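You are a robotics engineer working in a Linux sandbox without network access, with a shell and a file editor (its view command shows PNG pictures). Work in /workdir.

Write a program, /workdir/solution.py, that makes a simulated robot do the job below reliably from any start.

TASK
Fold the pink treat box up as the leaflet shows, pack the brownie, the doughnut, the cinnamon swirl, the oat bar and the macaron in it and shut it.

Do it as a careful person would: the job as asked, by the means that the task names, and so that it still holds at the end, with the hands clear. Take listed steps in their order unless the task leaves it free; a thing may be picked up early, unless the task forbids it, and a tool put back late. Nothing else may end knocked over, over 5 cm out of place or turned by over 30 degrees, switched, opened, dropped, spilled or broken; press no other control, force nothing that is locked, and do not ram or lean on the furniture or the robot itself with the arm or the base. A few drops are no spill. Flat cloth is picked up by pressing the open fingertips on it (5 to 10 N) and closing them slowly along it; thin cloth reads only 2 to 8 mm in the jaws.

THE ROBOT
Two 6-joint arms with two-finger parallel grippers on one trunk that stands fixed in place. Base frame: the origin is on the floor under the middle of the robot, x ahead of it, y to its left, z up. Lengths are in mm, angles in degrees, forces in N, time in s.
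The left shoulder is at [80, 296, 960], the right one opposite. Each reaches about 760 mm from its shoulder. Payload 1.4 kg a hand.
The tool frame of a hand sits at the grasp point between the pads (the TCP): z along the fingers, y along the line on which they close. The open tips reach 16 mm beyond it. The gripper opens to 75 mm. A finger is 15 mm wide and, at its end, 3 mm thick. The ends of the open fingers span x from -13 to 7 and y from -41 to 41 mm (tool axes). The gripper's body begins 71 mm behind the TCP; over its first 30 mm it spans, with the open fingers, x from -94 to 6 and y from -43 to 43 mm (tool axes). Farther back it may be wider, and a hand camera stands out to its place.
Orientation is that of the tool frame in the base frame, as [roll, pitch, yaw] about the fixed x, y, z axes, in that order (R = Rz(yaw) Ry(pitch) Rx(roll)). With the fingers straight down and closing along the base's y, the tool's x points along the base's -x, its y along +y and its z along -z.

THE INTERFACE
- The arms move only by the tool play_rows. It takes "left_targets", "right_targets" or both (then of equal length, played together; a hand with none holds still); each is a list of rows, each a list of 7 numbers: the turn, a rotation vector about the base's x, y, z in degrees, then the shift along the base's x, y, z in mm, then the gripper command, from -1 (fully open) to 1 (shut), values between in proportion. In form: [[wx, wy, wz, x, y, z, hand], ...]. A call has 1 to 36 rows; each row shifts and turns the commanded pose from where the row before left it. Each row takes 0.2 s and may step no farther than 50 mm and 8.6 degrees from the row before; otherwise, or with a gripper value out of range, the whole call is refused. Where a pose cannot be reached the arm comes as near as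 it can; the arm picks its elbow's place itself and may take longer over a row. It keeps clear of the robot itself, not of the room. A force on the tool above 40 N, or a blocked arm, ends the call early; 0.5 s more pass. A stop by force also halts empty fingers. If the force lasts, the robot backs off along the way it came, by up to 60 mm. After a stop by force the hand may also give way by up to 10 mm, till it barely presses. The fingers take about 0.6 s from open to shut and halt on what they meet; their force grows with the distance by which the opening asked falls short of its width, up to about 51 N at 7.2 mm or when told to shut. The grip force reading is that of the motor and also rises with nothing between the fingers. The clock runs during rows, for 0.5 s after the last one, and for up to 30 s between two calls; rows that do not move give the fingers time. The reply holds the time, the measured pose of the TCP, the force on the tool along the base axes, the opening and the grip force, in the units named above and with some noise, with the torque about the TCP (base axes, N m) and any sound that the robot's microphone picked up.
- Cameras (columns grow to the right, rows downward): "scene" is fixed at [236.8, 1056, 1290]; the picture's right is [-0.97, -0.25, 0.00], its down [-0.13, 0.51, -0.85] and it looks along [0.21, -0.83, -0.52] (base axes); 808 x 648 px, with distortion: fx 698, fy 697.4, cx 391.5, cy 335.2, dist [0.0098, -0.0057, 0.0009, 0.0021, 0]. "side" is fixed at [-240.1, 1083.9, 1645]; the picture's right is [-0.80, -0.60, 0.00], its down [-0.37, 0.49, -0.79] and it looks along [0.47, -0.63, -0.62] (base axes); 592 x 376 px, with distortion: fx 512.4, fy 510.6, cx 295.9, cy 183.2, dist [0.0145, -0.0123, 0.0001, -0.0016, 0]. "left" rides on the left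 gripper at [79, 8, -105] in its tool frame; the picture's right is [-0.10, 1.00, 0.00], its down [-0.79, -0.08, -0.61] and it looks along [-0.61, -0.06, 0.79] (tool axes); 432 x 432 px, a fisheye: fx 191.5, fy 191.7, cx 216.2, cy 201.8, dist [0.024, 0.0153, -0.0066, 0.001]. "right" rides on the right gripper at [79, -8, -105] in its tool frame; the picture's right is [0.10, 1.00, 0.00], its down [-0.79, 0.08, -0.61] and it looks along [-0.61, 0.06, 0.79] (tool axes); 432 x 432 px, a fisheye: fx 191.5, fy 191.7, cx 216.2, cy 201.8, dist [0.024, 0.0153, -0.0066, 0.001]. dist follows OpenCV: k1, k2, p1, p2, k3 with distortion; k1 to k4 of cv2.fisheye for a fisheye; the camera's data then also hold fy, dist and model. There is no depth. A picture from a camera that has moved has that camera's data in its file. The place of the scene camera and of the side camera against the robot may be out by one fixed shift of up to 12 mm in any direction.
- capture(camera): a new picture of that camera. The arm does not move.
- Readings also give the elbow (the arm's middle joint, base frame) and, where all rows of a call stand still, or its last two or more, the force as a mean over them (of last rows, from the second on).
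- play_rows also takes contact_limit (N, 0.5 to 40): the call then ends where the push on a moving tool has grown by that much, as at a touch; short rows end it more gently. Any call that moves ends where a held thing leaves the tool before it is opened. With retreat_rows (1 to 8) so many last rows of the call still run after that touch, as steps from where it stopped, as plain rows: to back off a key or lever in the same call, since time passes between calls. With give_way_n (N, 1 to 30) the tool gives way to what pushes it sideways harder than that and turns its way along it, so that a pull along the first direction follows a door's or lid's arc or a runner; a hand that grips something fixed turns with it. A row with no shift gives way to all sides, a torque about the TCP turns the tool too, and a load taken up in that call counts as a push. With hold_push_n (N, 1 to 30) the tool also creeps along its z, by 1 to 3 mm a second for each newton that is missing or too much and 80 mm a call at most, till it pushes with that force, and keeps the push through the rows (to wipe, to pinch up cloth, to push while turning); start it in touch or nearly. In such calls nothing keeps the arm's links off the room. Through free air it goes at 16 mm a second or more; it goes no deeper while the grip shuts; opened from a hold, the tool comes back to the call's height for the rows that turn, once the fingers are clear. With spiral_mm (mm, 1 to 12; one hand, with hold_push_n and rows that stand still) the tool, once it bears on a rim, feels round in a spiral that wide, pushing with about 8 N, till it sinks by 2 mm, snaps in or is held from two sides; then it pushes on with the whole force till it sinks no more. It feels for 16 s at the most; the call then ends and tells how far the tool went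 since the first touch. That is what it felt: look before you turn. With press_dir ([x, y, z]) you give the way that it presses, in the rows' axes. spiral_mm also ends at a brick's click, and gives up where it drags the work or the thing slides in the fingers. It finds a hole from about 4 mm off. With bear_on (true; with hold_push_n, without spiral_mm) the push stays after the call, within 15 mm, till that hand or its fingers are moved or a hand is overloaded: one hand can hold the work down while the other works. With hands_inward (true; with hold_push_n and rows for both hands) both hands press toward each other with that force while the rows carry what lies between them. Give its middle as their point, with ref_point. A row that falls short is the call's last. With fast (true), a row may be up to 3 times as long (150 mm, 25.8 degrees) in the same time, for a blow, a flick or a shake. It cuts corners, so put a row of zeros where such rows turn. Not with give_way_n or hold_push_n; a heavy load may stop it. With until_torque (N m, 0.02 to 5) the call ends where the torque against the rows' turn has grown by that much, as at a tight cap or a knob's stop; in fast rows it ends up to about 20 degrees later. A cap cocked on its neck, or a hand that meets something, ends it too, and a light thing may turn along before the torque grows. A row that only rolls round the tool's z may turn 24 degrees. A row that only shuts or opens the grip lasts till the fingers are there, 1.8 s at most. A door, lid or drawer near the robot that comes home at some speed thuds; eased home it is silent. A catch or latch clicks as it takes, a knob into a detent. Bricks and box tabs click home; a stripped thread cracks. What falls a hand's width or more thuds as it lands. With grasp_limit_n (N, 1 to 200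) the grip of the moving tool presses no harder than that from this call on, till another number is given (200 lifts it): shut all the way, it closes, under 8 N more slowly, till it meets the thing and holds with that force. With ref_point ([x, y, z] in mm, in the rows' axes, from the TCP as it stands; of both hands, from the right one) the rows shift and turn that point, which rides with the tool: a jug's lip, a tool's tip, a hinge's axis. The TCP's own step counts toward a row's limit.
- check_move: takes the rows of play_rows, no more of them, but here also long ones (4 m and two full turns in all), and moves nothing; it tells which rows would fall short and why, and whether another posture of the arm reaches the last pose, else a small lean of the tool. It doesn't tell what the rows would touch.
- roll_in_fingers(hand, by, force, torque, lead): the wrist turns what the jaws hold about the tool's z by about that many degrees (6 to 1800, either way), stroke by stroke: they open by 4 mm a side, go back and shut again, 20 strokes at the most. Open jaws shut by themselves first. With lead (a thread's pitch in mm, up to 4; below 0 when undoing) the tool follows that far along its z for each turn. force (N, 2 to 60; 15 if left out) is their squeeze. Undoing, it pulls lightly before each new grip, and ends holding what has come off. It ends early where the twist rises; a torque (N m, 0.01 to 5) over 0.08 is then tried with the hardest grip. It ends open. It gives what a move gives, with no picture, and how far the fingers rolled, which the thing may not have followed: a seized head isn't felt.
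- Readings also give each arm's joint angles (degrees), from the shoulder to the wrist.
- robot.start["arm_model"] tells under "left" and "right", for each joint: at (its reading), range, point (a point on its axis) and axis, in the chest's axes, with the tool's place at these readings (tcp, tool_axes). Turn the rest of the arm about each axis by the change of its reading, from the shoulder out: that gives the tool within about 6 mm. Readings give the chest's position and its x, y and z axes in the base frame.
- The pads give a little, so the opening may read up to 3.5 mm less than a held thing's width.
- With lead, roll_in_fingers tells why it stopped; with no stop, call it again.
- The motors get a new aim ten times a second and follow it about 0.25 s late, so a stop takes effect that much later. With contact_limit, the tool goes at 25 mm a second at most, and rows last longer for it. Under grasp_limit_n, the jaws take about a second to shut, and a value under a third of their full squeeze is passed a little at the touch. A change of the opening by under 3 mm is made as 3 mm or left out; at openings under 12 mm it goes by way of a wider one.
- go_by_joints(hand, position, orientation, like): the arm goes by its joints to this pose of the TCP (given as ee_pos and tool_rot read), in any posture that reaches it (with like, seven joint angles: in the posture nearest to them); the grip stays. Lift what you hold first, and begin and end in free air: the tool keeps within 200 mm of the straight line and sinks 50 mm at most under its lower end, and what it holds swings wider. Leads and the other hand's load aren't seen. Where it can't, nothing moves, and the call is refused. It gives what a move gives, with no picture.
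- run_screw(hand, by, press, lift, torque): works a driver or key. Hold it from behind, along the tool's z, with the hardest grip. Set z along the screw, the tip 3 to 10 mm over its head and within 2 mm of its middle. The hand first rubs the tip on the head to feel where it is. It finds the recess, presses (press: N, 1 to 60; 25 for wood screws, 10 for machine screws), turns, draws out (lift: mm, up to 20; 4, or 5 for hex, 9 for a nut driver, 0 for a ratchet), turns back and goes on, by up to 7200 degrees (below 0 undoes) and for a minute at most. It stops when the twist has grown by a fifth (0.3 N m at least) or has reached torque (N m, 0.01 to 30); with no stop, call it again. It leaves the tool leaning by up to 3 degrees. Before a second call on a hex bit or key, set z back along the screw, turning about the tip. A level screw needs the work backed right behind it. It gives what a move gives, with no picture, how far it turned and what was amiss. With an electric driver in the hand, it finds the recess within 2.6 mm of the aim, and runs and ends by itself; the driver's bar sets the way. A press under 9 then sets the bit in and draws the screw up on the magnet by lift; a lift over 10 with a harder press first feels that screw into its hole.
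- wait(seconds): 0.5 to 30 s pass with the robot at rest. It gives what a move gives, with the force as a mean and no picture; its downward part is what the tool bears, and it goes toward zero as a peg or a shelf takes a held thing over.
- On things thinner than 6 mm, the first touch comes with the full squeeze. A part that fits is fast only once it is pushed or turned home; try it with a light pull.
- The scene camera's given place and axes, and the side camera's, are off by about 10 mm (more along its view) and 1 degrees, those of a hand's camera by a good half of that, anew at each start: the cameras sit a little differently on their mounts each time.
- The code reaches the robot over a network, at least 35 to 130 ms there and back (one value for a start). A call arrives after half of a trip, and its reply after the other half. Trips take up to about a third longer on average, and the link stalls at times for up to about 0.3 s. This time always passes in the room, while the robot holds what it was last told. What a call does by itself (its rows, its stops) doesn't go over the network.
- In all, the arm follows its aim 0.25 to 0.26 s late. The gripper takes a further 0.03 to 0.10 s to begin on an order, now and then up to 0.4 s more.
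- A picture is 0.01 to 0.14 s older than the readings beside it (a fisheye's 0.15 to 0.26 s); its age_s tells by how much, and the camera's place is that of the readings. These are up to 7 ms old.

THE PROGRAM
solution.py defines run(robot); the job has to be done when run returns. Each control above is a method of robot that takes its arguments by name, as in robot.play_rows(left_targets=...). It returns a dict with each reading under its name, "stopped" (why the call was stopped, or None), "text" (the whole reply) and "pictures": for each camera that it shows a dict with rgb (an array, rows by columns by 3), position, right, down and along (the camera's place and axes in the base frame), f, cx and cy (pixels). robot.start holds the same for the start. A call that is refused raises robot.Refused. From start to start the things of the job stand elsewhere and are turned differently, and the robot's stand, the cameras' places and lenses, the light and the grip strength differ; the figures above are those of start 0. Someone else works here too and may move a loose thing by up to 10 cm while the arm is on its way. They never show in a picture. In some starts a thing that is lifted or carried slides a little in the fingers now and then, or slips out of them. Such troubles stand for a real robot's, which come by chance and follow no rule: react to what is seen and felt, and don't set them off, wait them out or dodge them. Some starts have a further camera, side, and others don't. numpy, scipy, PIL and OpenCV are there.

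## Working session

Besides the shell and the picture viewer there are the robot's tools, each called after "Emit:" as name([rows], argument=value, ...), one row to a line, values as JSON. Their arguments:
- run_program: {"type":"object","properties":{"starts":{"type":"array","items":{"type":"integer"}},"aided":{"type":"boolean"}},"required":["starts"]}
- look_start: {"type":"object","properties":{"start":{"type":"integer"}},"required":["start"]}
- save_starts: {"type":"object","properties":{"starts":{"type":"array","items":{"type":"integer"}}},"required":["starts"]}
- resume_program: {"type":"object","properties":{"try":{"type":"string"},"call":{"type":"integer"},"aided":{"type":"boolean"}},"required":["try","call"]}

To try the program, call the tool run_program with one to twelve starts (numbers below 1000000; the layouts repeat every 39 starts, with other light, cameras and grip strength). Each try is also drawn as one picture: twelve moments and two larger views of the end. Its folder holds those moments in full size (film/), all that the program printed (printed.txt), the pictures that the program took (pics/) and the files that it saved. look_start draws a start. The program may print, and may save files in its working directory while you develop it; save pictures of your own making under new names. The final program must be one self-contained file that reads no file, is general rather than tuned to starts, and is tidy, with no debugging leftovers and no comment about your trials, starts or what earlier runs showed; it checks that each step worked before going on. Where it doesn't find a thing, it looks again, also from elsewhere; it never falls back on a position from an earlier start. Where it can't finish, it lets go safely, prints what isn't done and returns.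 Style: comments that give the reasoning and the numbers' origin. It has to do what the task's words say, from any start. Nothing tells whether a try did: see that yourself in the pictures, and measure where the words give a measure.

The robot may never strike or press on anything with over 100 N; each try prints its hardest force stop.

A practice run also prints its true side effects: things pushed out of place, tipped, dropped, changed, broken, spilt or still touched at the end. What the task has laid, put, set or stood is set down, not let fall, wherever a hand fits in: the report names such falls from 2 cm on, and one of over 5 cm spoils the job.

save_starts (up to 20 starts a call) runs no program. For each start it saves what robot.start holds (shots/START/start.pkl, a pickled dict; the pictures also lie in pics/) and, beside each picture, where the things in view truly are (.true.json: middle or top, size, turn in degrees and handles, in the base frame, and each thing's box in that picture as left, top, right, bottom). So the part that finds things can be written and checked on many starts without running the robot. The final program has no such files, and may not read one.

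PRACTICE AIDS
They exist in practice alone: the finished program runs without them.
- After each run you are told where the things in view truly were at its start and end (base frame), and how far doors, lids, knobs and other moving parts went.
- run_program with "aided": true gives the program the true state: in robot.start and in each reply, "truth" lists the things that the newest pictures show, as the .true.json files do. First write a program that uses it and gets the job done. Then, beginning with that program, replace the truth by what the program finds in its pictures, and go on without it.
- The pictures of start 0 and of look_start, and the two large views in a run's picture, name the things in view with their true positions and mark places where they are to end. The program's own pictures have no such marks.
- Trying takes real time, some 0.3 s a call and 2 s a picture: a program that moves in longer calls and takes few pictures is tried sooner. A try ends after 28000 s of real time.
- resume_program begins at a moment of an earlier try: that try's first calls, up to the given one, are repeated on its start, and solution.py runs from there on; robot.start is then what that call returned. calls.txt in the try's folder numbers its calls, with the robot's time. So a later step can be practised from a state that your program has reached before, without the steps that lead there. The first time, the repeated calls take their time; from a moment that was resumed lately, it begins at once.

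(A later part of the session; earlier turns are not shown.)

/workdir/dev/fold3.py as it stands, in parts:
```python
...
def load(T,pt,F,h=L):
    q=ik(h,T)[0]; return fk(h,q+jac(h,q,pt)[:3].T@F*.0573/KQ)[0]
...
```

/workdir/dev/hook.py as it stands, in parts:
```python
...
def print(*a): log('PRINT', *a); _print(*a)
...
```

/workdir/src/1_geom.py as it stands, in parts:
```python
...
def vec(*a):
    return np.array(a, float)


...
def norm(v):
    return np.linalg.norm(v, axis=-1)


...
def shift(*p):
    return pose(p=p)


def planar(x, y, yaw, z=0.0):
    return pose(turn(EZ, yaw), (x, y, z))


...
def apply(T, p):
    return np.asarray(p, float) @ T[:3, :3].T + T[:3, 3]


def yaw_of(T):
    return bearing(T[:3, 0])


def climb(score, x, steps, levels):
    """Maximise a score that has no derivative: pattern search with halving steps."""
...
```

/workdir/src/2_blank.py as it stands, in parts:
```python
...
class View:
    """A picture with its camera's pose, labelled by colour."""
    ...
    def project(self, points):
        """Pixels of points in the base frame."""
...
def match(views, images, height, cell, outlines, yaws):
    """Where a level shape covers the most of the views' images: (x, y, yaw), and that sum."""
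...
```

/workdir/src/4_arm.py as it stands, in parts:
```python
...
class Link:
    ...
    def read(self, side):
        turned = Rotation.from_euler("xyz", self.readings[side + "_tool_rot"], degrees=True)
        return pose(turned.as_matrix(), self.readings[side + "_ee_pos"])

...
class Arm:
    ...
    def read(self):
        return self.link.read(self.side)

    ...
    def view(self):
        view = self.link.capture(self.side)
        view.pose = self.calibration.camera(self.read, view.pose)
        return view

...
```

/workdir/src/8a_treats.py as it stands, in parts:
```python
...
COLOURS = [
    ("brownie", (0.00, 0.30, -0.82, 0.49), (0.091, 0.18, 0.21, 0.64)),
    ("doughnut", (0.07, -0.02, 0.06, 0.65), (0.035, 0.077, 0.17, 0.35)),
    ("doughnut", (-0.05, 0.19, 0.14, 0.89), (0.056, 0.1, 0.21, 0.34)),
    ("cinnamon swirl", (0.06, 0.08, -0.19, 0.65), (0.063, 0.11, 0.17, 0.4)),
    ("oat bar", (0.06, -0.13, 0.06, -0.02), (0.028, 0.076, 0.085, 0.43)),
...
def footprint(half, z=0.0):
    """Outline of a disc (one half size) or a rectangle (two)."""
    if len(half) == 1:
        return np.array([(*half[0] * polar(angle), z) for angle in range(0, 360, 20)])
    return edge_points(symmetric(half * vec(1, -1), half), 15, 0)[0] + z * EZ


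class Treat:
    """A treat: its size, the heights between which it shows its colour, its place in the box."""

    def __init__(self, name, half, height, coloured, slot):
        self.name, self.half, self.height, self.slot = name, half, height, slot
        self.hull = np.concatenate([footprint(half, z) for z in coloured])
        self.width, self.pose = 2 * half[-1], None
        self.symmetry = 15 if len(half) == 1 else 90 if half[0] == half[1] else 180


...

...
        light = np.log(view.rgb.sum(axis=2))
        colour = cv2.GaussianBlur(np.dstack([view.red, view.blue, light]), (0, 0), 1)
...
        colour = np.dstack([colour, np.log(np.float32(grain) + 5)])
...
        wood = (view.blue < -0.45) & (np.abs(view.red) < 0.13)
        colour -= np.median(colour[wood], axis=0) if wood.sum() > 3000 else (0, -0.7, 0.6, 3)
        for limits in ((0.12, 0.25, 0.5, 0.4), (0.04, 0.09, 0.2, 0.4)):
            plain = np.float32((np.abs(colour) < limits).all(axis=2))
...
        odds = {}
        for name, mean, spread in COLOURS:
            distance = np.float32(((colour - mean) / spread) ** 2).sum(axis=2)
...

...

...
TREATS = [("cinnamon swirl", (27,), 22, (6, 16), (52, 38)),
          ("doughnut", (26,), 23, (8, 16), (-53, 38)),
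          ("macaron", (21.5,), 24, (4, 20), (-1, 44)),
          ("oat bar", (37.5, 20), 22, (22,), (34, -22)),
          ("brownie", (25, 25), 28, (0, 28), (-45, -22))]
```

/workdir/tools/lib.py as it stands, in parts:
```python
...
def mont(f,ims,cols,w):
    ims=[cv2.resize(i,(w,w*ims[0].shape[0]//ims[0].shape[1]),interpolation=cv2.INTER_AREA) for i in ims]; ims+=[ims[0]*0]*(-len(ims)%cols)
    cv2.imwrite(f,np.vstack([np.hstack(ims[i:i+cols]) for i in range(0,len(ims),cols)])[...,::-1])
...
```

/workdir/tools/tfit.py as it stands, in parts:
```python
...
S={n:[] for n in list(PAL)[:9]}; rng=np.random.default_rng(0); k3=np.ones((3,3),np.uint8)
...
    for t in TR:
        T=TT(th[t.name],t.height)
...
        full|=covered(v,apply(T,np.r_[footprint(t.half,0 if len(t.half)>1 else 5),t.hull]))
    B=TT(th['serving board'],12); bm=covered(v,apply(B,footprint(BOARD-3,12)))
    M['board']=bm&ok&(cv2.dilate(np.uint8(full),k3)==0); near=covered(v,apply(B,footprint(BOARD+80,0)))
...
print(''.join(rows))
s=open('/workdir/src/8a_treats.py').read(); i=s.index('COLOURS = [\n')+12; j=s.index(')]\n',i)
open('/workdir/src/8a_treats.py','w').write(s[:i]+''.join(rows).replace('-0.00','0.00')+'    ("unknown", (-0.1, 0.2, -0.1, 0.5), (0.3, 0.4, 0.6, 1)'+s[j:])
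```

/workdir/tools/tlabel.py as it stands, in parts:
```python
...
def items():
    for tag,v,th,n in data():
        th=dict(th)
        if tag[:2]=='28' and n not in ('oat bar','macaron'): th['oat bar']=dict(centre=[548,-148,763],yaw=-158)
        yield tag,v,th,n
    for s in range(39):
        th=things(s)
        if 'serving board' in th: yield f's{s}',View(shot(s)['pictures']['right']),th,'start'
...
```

View /workdir/out/a.png

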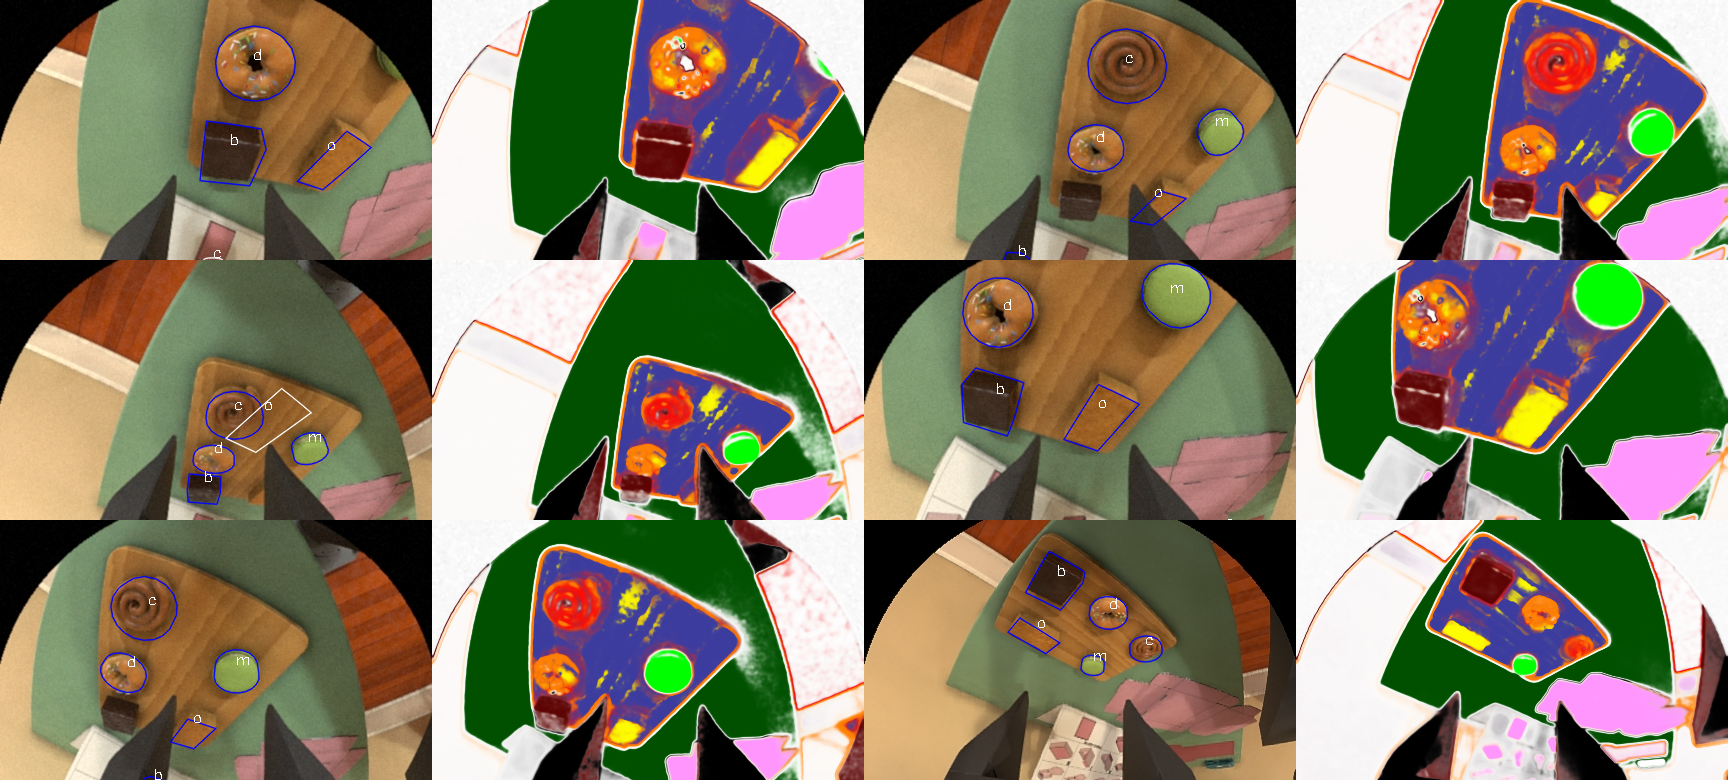

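```bash
cd /workdir && python3 - <<'E'
s=open('/workdir/src/8a_treats.py').read(); i=s.index('def covered'); j=s.index('\n\nTREATS')
s=s[:i]+'''class Treat:
    """A treat: its size, the heights between which it shows its colour, its place in the box."""

    def __init__(self, name, half, height, coloured, slot):
        self.name, self.half, self.height, self.slot = name, half, height, slot
        self.hull = np.concatenate([footprint(half, z) for z in coloured])
        self.width, self.pose = 2 * half[-1], None
        self.symmetry = 15 if len(half) == 1 else 90 if half[0] == half[1] else 180


class Sight:
    """A hand camera's view with, for each thing, the chance that a pixel shows it."""

    def __init__(self, view):
        light = np.log(view.rgb.sum(axis=2))
        colour = cv2.GaussianBlur(np.dstack([view.red, view.blue, light]), (0, 0), 1)
        self.view, self.slope = view, np.hypot(*map(norm, np.gradient(colour, axis=(0, 1))))
        grain = cv2.medianBlur(np.uint8(np.minimum(1000 * self.slope, 255)), 9)
        colour = np.dstack([colour, np.log(np.float32(grain) + 5)])
        # The oat bar differs from the board less than the board's light varies, so each pixel is
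        # compared with the plain wood around it.
        wood = (view.blue < -0.45) & (np.abs(view.red) < 0.13)
        colour -= np.median(colour[wood], axis=0) if wood.sum() > 3000 else (0, -0.7, 0.6, 3)
        for limits in ((0.12, 0.25, 0.5, 0.4), (0.04, 0.09, 0.2, 0.4)):
            plain = np.float32((np.abs(colour) < limits).all(axis=2))
            colour -= (cv2.blur(colour * plain[..., None], (121, 121))
                       / (cv2.blur(plain, (121, 121)) + 0.03)[..., None])
        self.colour = colour
        odds = {}
        for name, mean, spread in COLOURS:
            distance = np.float32(((colour - mean) / spread) ** 2).sum(axis=2)
            odds[name] = odds.get(name, 0) + (1 + distance / 8) ** -6 / float(np.prod(spread))
        self.chance = {name: odds[name] / sum(odds.values()) for name in odds}

    def mask(self, T, points):
        hull = cv2.convexHull(np.int32(16 * self.view.project(apply(T, points))))
        return cv2.fillConvexPoly(np.zeros(self.slope.shape, np.uint8), hull, 1, shift=4)

    def search(self, image, half, height, yaws, near, reach):
        """(x, y, yaw) at which a footprint covers the most of an image, within reach of a point."""
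        image = image * self.mask(shift(*near[:2], height), footprint((reach,)))
        image[int(self.view.data["cy"]) - 15:] = 0              # the fingers
        return match([self.view], [image], height, 4, [footprint(half)], yaws)[0]

    def fit(self, treat, place, z):
        """A treat's pose near a place, by colour and outline, and how well it shows (0 to 1)."""
        chance = self.chance[treat.name]
        inside, outline = chance - 0.35 * (1 - self.chance["robot"]), 25 * self.slope.clip(0, 0.1)

        def score(place):
            mask = self.mask(planar(*place, z), treat.hull)
            rim = cv2.morphologyEx(mask, cv2.MORPH_GRADIENT, np.ones((3, 3)))
            return inside[mask > 0].sum() + outline[rim > 0].sum()

        T = planar(*climb(score, place, (4, 4, 6 * (len(treat.half) - 1)), 4)[0], z)
        mask = self.mask(T, treat.hull) > 0
        return T, chance[mask].sum() / (mask.sum() + 100)
'''+s[j:]
open('/workdir/src/8a_treats.py','w').write(s)
E
cat > tools/tv.py <<'E'
exec(open('/workdir/tools/lib.py').read())
np.set_printoptions(precision=2)
TR=[Treat(*t) for t in TREATS]
PAL={'brownie':(90,0,0),'doughnut':(255,128,0),'cinnamon swirl':(255,0,0),'oat bar':(255,255,0),'macaron':(0,255,0),'board':(60,60,160),'table':(0,80,0),'card':(255,150,255),'robot':(0,0,0),'unknown':(255,255,255)}
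def lab(ch): return np.uint8(sum(ch[n][...,None]*vec(*PAL[n]) for n in ch))
def TT(t,h): return planar(*t['centre'][:2],t['yaw'],t['centre'][2]-h/2)
def labelled():
    for o in pickle.load(open('/workdir/out/tlab.pkl','rb')):
        v=View(o['pic']); v.pose=o['pose']; yield o,v,Sight(v)
def find(S,t,near,reach,ch=None): return S.fit(t,S.search(S.chance[t.name] if ch is None else ch,t.half,752+t.hull[:,2].mean(),range(0,t.symmetry,15),near,reach),752)
def visible(v,t,G): px=v.project(apply(G,t.hull)); return norm(px-(216,202)).max()<210 and px.min()>0 and px[:,1].max()<v.data['cy']-10
def crop(v,t,T,im=None,n=140):
    px=v.project(apply(T,t.hull)); c=px.mean(0); k=n/(2.8*norm(px-c).max()); M=np.c_[k*np.eye(2),n/2-k*c]
    im=cv2.warpAffine(v.data['rgb'] if im is None else im,M,(n,n),flags=cv2.INTER_CUBIC)
    return cv2.polylines(im,[cv2.convexHull(np.int32(16*(k*(px-c)+n/2)))],True,(0,0,255),1,cv2.LINE_AA,4)
E
python3 - <<'E'
s=open('/workdir/tools/tfit.py').read(); i=s.index('def labelled'); j=s.index("    B=TT(th['serving")
s=s[:i]+'''for o,v,SS in labelled():
    f=SS.colour; th=o['th']; light=np.log(v.rgb.max(2)); rob=(v.red<-.25)&(v.blue>-.25)&(v.ground<.2)&(light<-.7); ok=cv2.erode(np.uint8(~rob&(light>-2.6)),k3)>0
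    full=np.zeros(ok.shape,bool); M={}; covered=lambda v,P: SS.mask(np.eye(4),P)>0
    for t in TR:
        T=TT(th[t.name],t.height)
        if visible(v,t,T): T=find(SS,t,T[:3,3],60)[0]; M[t.name]=(cv2.erode(np.uint8(covered(v,apply(T,t.hull))),k3)>0)&ok
        full|=covered(v,apply(T,np.r_[footprint(t.half,0 if len(t.half)>1 else 5),t.hull]))
'''+s[j:]
open('/workdir/tools/tfit.py','w').write(s)
E
cat > tools/teval.py <<'E'
exec(open('/workdir/tools/tv.py').read())
ims={t.name:[] for t in TR}; E={t.name:[] for t in TR}
for o,v,S in labelled():
    th=o['th']; c=vec(*th['serving board']['centre'])
    for t in TR:
        G=TT(th[t.name],t.height)
        if not visible(v,t,G): continue
        T,q=find(S,t,c,260); e=norm((T-G)[:2,3]); a=(yaw_of(T)-yaw_of(G)+t.symmetry/2)%t.symmetry-t.symmetry/2 if len(t.half)==2 else 0
        q2=find(S,t,c,260,S.chance[t.name]*(1-S.mask(G,footprint((65,),12))))[1]; E[t.name].append((e,abs(a),q,q2))
        if e>20 or q2>.3 or q<.3: print(o['tag'],t.name[:3],f'{e:.0f} {a:.0f} q{q:.2f} f{q2:.2f}',end='; ')
        if o['n'] in (t.name,'survey'): ims[t.name].append(crop(v,t,T))
print()
for n,e in E.items(): print(n,len(e),'med',np.median(e,0),'p95',np.percentile(e,95,0),'qmin',np.min(e,0)[2].round(2))
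mont('/workdir/out/a.png',sum([(i+[i[0]*0]*12)[:12] for i in ims.values()],[]),12,140)
E
python3 tools/tfit.py >/dev/null; python3 tools/tfit.py; python3 tools/teval.py
```

```text
    ("brownie", (0.01, 0.30, -0.85, 0.37), (0.073, 0.18, 0.17, 0.64)),
    ("doughnut", (0.07, -0.02, 0.08, 0.72), (0.036, 0.08, 0.18, 0.37)),
    ("doughnut", (-0.05, 0.20, 0.18, 0.93), (0.057, 0.1, 0.18, 0.35)),
    ("cinnamon swirl", (0.08, 0.05, -0.22, 0.74), (0.056, 0.11, 0.16, 0.39)),
    ("oat bar", (0.06, -0.14, 0.07, -0.03), (0.026, 0.08, 0.1, 0.45)),
    ("macaron", (-0.53, 0.02, 0.25, 0.10), (0.038, 0.057, 0.12, 0.64)),
    ("board", (0.00, -0.01, -0.00, -0.20), (0.012, 0.024, 0.067, 0.29)),
    ("board", (0.02, -0.06, -0.23, 0.46), (0.047, 0.094, 0.16, 0.41)),
    ("board", (-0.02, 0.05, 0.10, -0.24), (0.015, 0.028, 0.072, 0.35)),
    ("table", (-0.56, 0.40, 0.03, -0.74), (0.025, 0.038, 0.16, 0.63)),
    ("card", (-0.00, 0.69, 0.29, -0.56), (0.045, 0.053, 0.17, 0.75)),
    ("robot", (-0.32, 0.66, -0.55, -0.16), (0.032, 0.061, 0.22, 0.76)),

15sur cin 13 0 q0.27 f0.07; 15sur dou 2 0 q0.71 f0.36; 15cin dou 3 0 q0.60 f0.34; 28bro bro 1 7 q0.75 f0.36; 28oat oat 55 0 q0.64 f0.64; 28oat bro 2 8 q0.59 f0.59; 33sur cin 2 0 q0.28 f0.12; 33sur dou 2 0 q0.71 f0.30; 33dou bro 1 -3 q0.72 f0.42; 33cin oat 4 1 q0.30 f0.02; 33cin bro 2 -2 q0.76 f0.45; t5sur cin 4 0 q0.29 f0.14; t5bro bro 1 0 q0.65 f0.60; s4 cin 3 0 q0.25 f0.12; s5 bro 2 -32 q0.78 f0.66; s11 bro 3 17 q0.76 f0.53; s13 dou 2 0 q0.57 f0.31; s22 bro 1 -7 q0.73 f0.47; s25 bro 4 34 q0.76 f0.49; s27 dou 0 0 q0.55 f0.33; s33 dou 1 0 q0.64 f0.41; s38 bro 4 -14 q0.74 f0.32; 
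cinnamon swirl 26 med [6.4  0.   0.44 0.11] p95 [13.3   0.    0.51  0.17] qmin 0.25
doughnut 34 med [2.39 0.   0.62 0.21] p95 [5.21 0.   0.71 0.35] qmin 0.48
macaron 29 med [2.24 0.   0.71 0.  ] p95 [6.1  0.   0.83 0.01] qmin 0.48
oat bar 34 med [3.5  3.75 0.6  0.05] p95 [ 7.98 12.57  0.71  0.19] qmin 0.3
brownie 34 med [2.69 7.75 0.72 0.05] p95 [ 5.5  32.85  0.77  0.59] qmin 0.47
```

View /workdir/out/a.png

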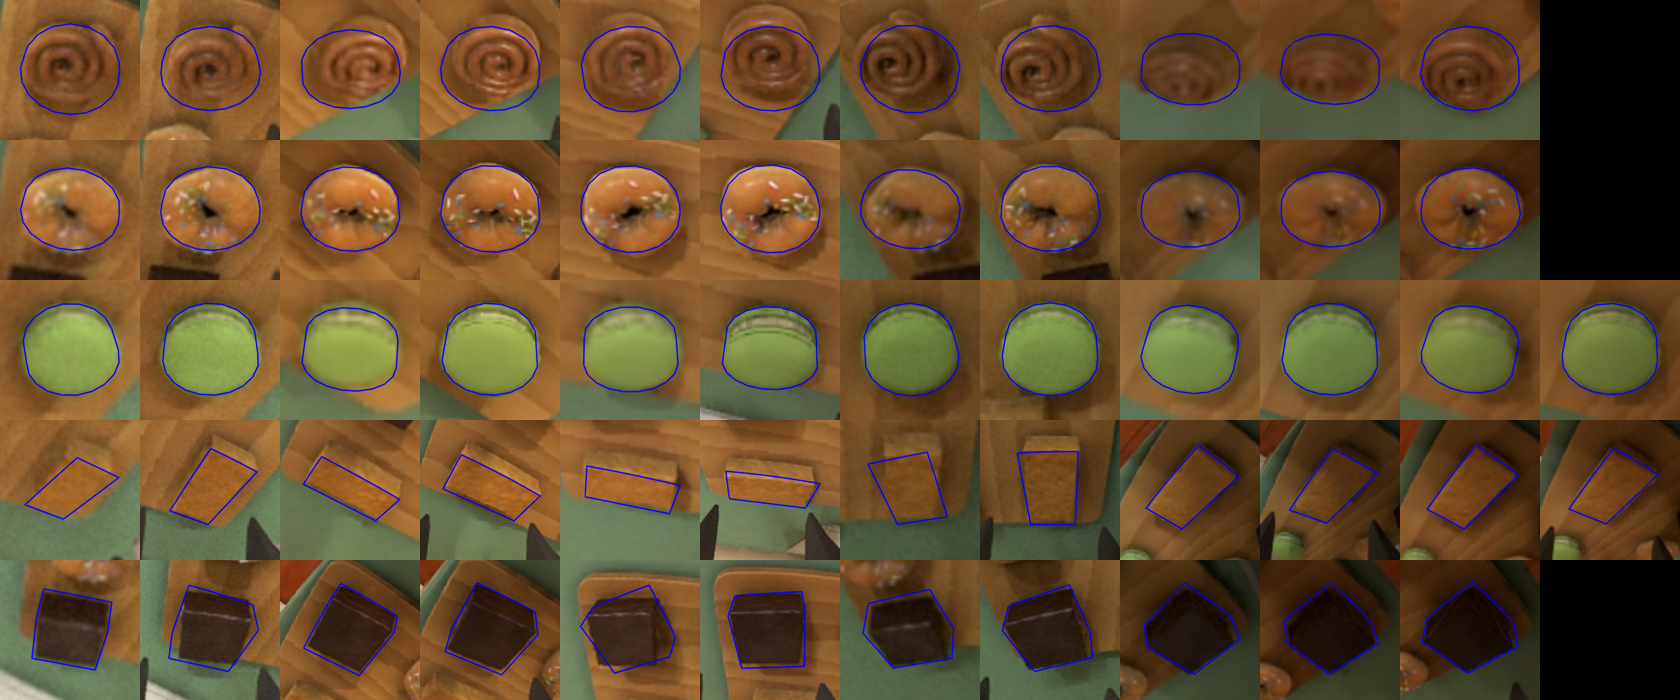

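```bash
cd /workdir && cat > /tmp/a.py <<'E'
exec(open('/workdir/tools/tv.py').read())
L=[(o,v,S) for o,v,S in labelled() if o['tag']!='28oat']
def fit(S,t,hull,place,lam,thr,bun):
    ch=S.chance[t.name] if not(bun and t.name[0] in 'cd') else S.chance['doughnut']+S.chance['cinnamon swirl']
    ins=ch-thr*(1-S.chance['robot']); out=lam*(S.slope.clip(0,.08)-.05)
    def sc(p):
        m=S.mask(planar(*p,752),hull); s=cv2.mean(ins,m)[0]*cv2.countNonZero(m)
        if lam: r=cv2.morphologyEx(m,cv2.MORPH_GRADIENT,np.ones((3,3))); s+=cv2.mean(out,r)[0]*cv2.countNonZero(r)
        return s
    return climb(sc,place,(4,4,6*(len(t.half)-1)),4)[0]
for t in TR:
    D=[(S,TT(o['th'][t.name],t.height)) for o,v,S in L if visible(v,t,TT(o['th'][t.name],t.height))]
    P=[S.search(S.chance[t.name],t.half,752+t.hull[:,2].mean(),range(0,t.symmetry,15),G[:3,3],70) for S,G in D]; r=[]
    for k in (1,.95,.88):
      for lam in (0,10):
        for bun in (0,1)[:1+(t.name[0] in 'cd')]:
            e=np.array([fit(S,t,t.hull*(k,k,1),p,lam,.4,bun)-xyw(G) for (S,G),p in zip(D,P)]); a=abs((e[:,2]+t.symmetry/2)%t.symmetry-t.symmetry/2)*(len(t.half)-1)
            loc=np.mean([G[:2,:2].T@x[:2] for (S,G),x in zip(D,e)],0)
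            r.append(f'k{k} l{lam} b{bun}: {np.median(norm(e[:,:2])):.1f}/{np.percentile(norm(e[:,:2]),90):.1f}'+(f' a{np.median(a):.0f}/{np.percentile(a,90):.0f}' if a.any() else ''))
    print(t.name,loc,' | '.join(r))
E
python3 /tmp/a.py
```

```text
cinnamon swirl [2.53 1.6 ] k1 l0 b0: 7.1/14.3 | k1 l0 b1: 5.5/9.4 | k1 l10 b0: 6.9/12.1 | k1 l10 b1: 5.0/9.6 | k0.95 l0 b0: 6.3/12.6 | k0.95 l0 b1: 5.4/9.0 | k0.95 l10 b0: 6.3/11.7 | k0.95 l10 b1: 4.9/10.4 | k0.88 l0 b0: 4.9/11.8 | k0.88 l0 b1: 3.4/7.0 | k0.88 l10 b0: 6.8/11.3 | k0.88 l10 b1: 3.8/8.0
doughnut [-2.63 -0.4 ] k1 l0 b0: 3.2/4.9 | k1 l0 b1: 3.2/4.6 | k1 l10 b0: 2.7/4.7 | k1 l10 b1: 2.7/4.0 | k0.95 l0 b0: 3.6/5.4 | k0.95 l0 b1: 3.4/5.5 | k0.95 l10 b0: 3.0/4.6 | k0.95 l10 b1: 2.8/4.0 | k0.88 l0 b0: 4.6/6.9 | k0.88 l0 b1: 4.3/6.5 | k0.88 l10 b0: 4.0/6.4 | k0.88 l10 b1: 3.9/6.3
macaron [1.91 1.56] k1 l0 b0: 3.6/7.2 | k1 l10 b0: 2.2/5.6 | k0.95 l0 b0: 2.2/6.6 | k0.95 l10 b0: 2.1/5.2 | k0.88 l0 b0: 2.5/5.0 | k0.88 l10 b0: 2.5/4.8
oat bar [-0.47 -1.59] k1 l0 b0: 4.1/6.3 a2/6 | k1 l10 b0: 2.7/5.7 a2/7 | k0.95 l0 b0: 3.0/5.1 a2/5 | k0.95 l10 b0: 2.2/5.1 a2/3 | k0.88 l0 b0: 2.8/5.6 a2/3 | k0.88 l10 b0: 2.5/5.2 a1/2
brownie [-1.04 -0.28] k1 l0 b0: 2.2/3.6 a4/12 | k1 l10 b0: 1.8/3.5 a2/10 | k0.95 l0 b0: 2.1/4.0 a3/8 | k0.95 l10 b0: 2.1/3.9 a2/5 | k0.88 l0 b0: 2.5/4.2 a1/5 | k0.88 l10 b0: 2.2/4.0 a2/5
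```

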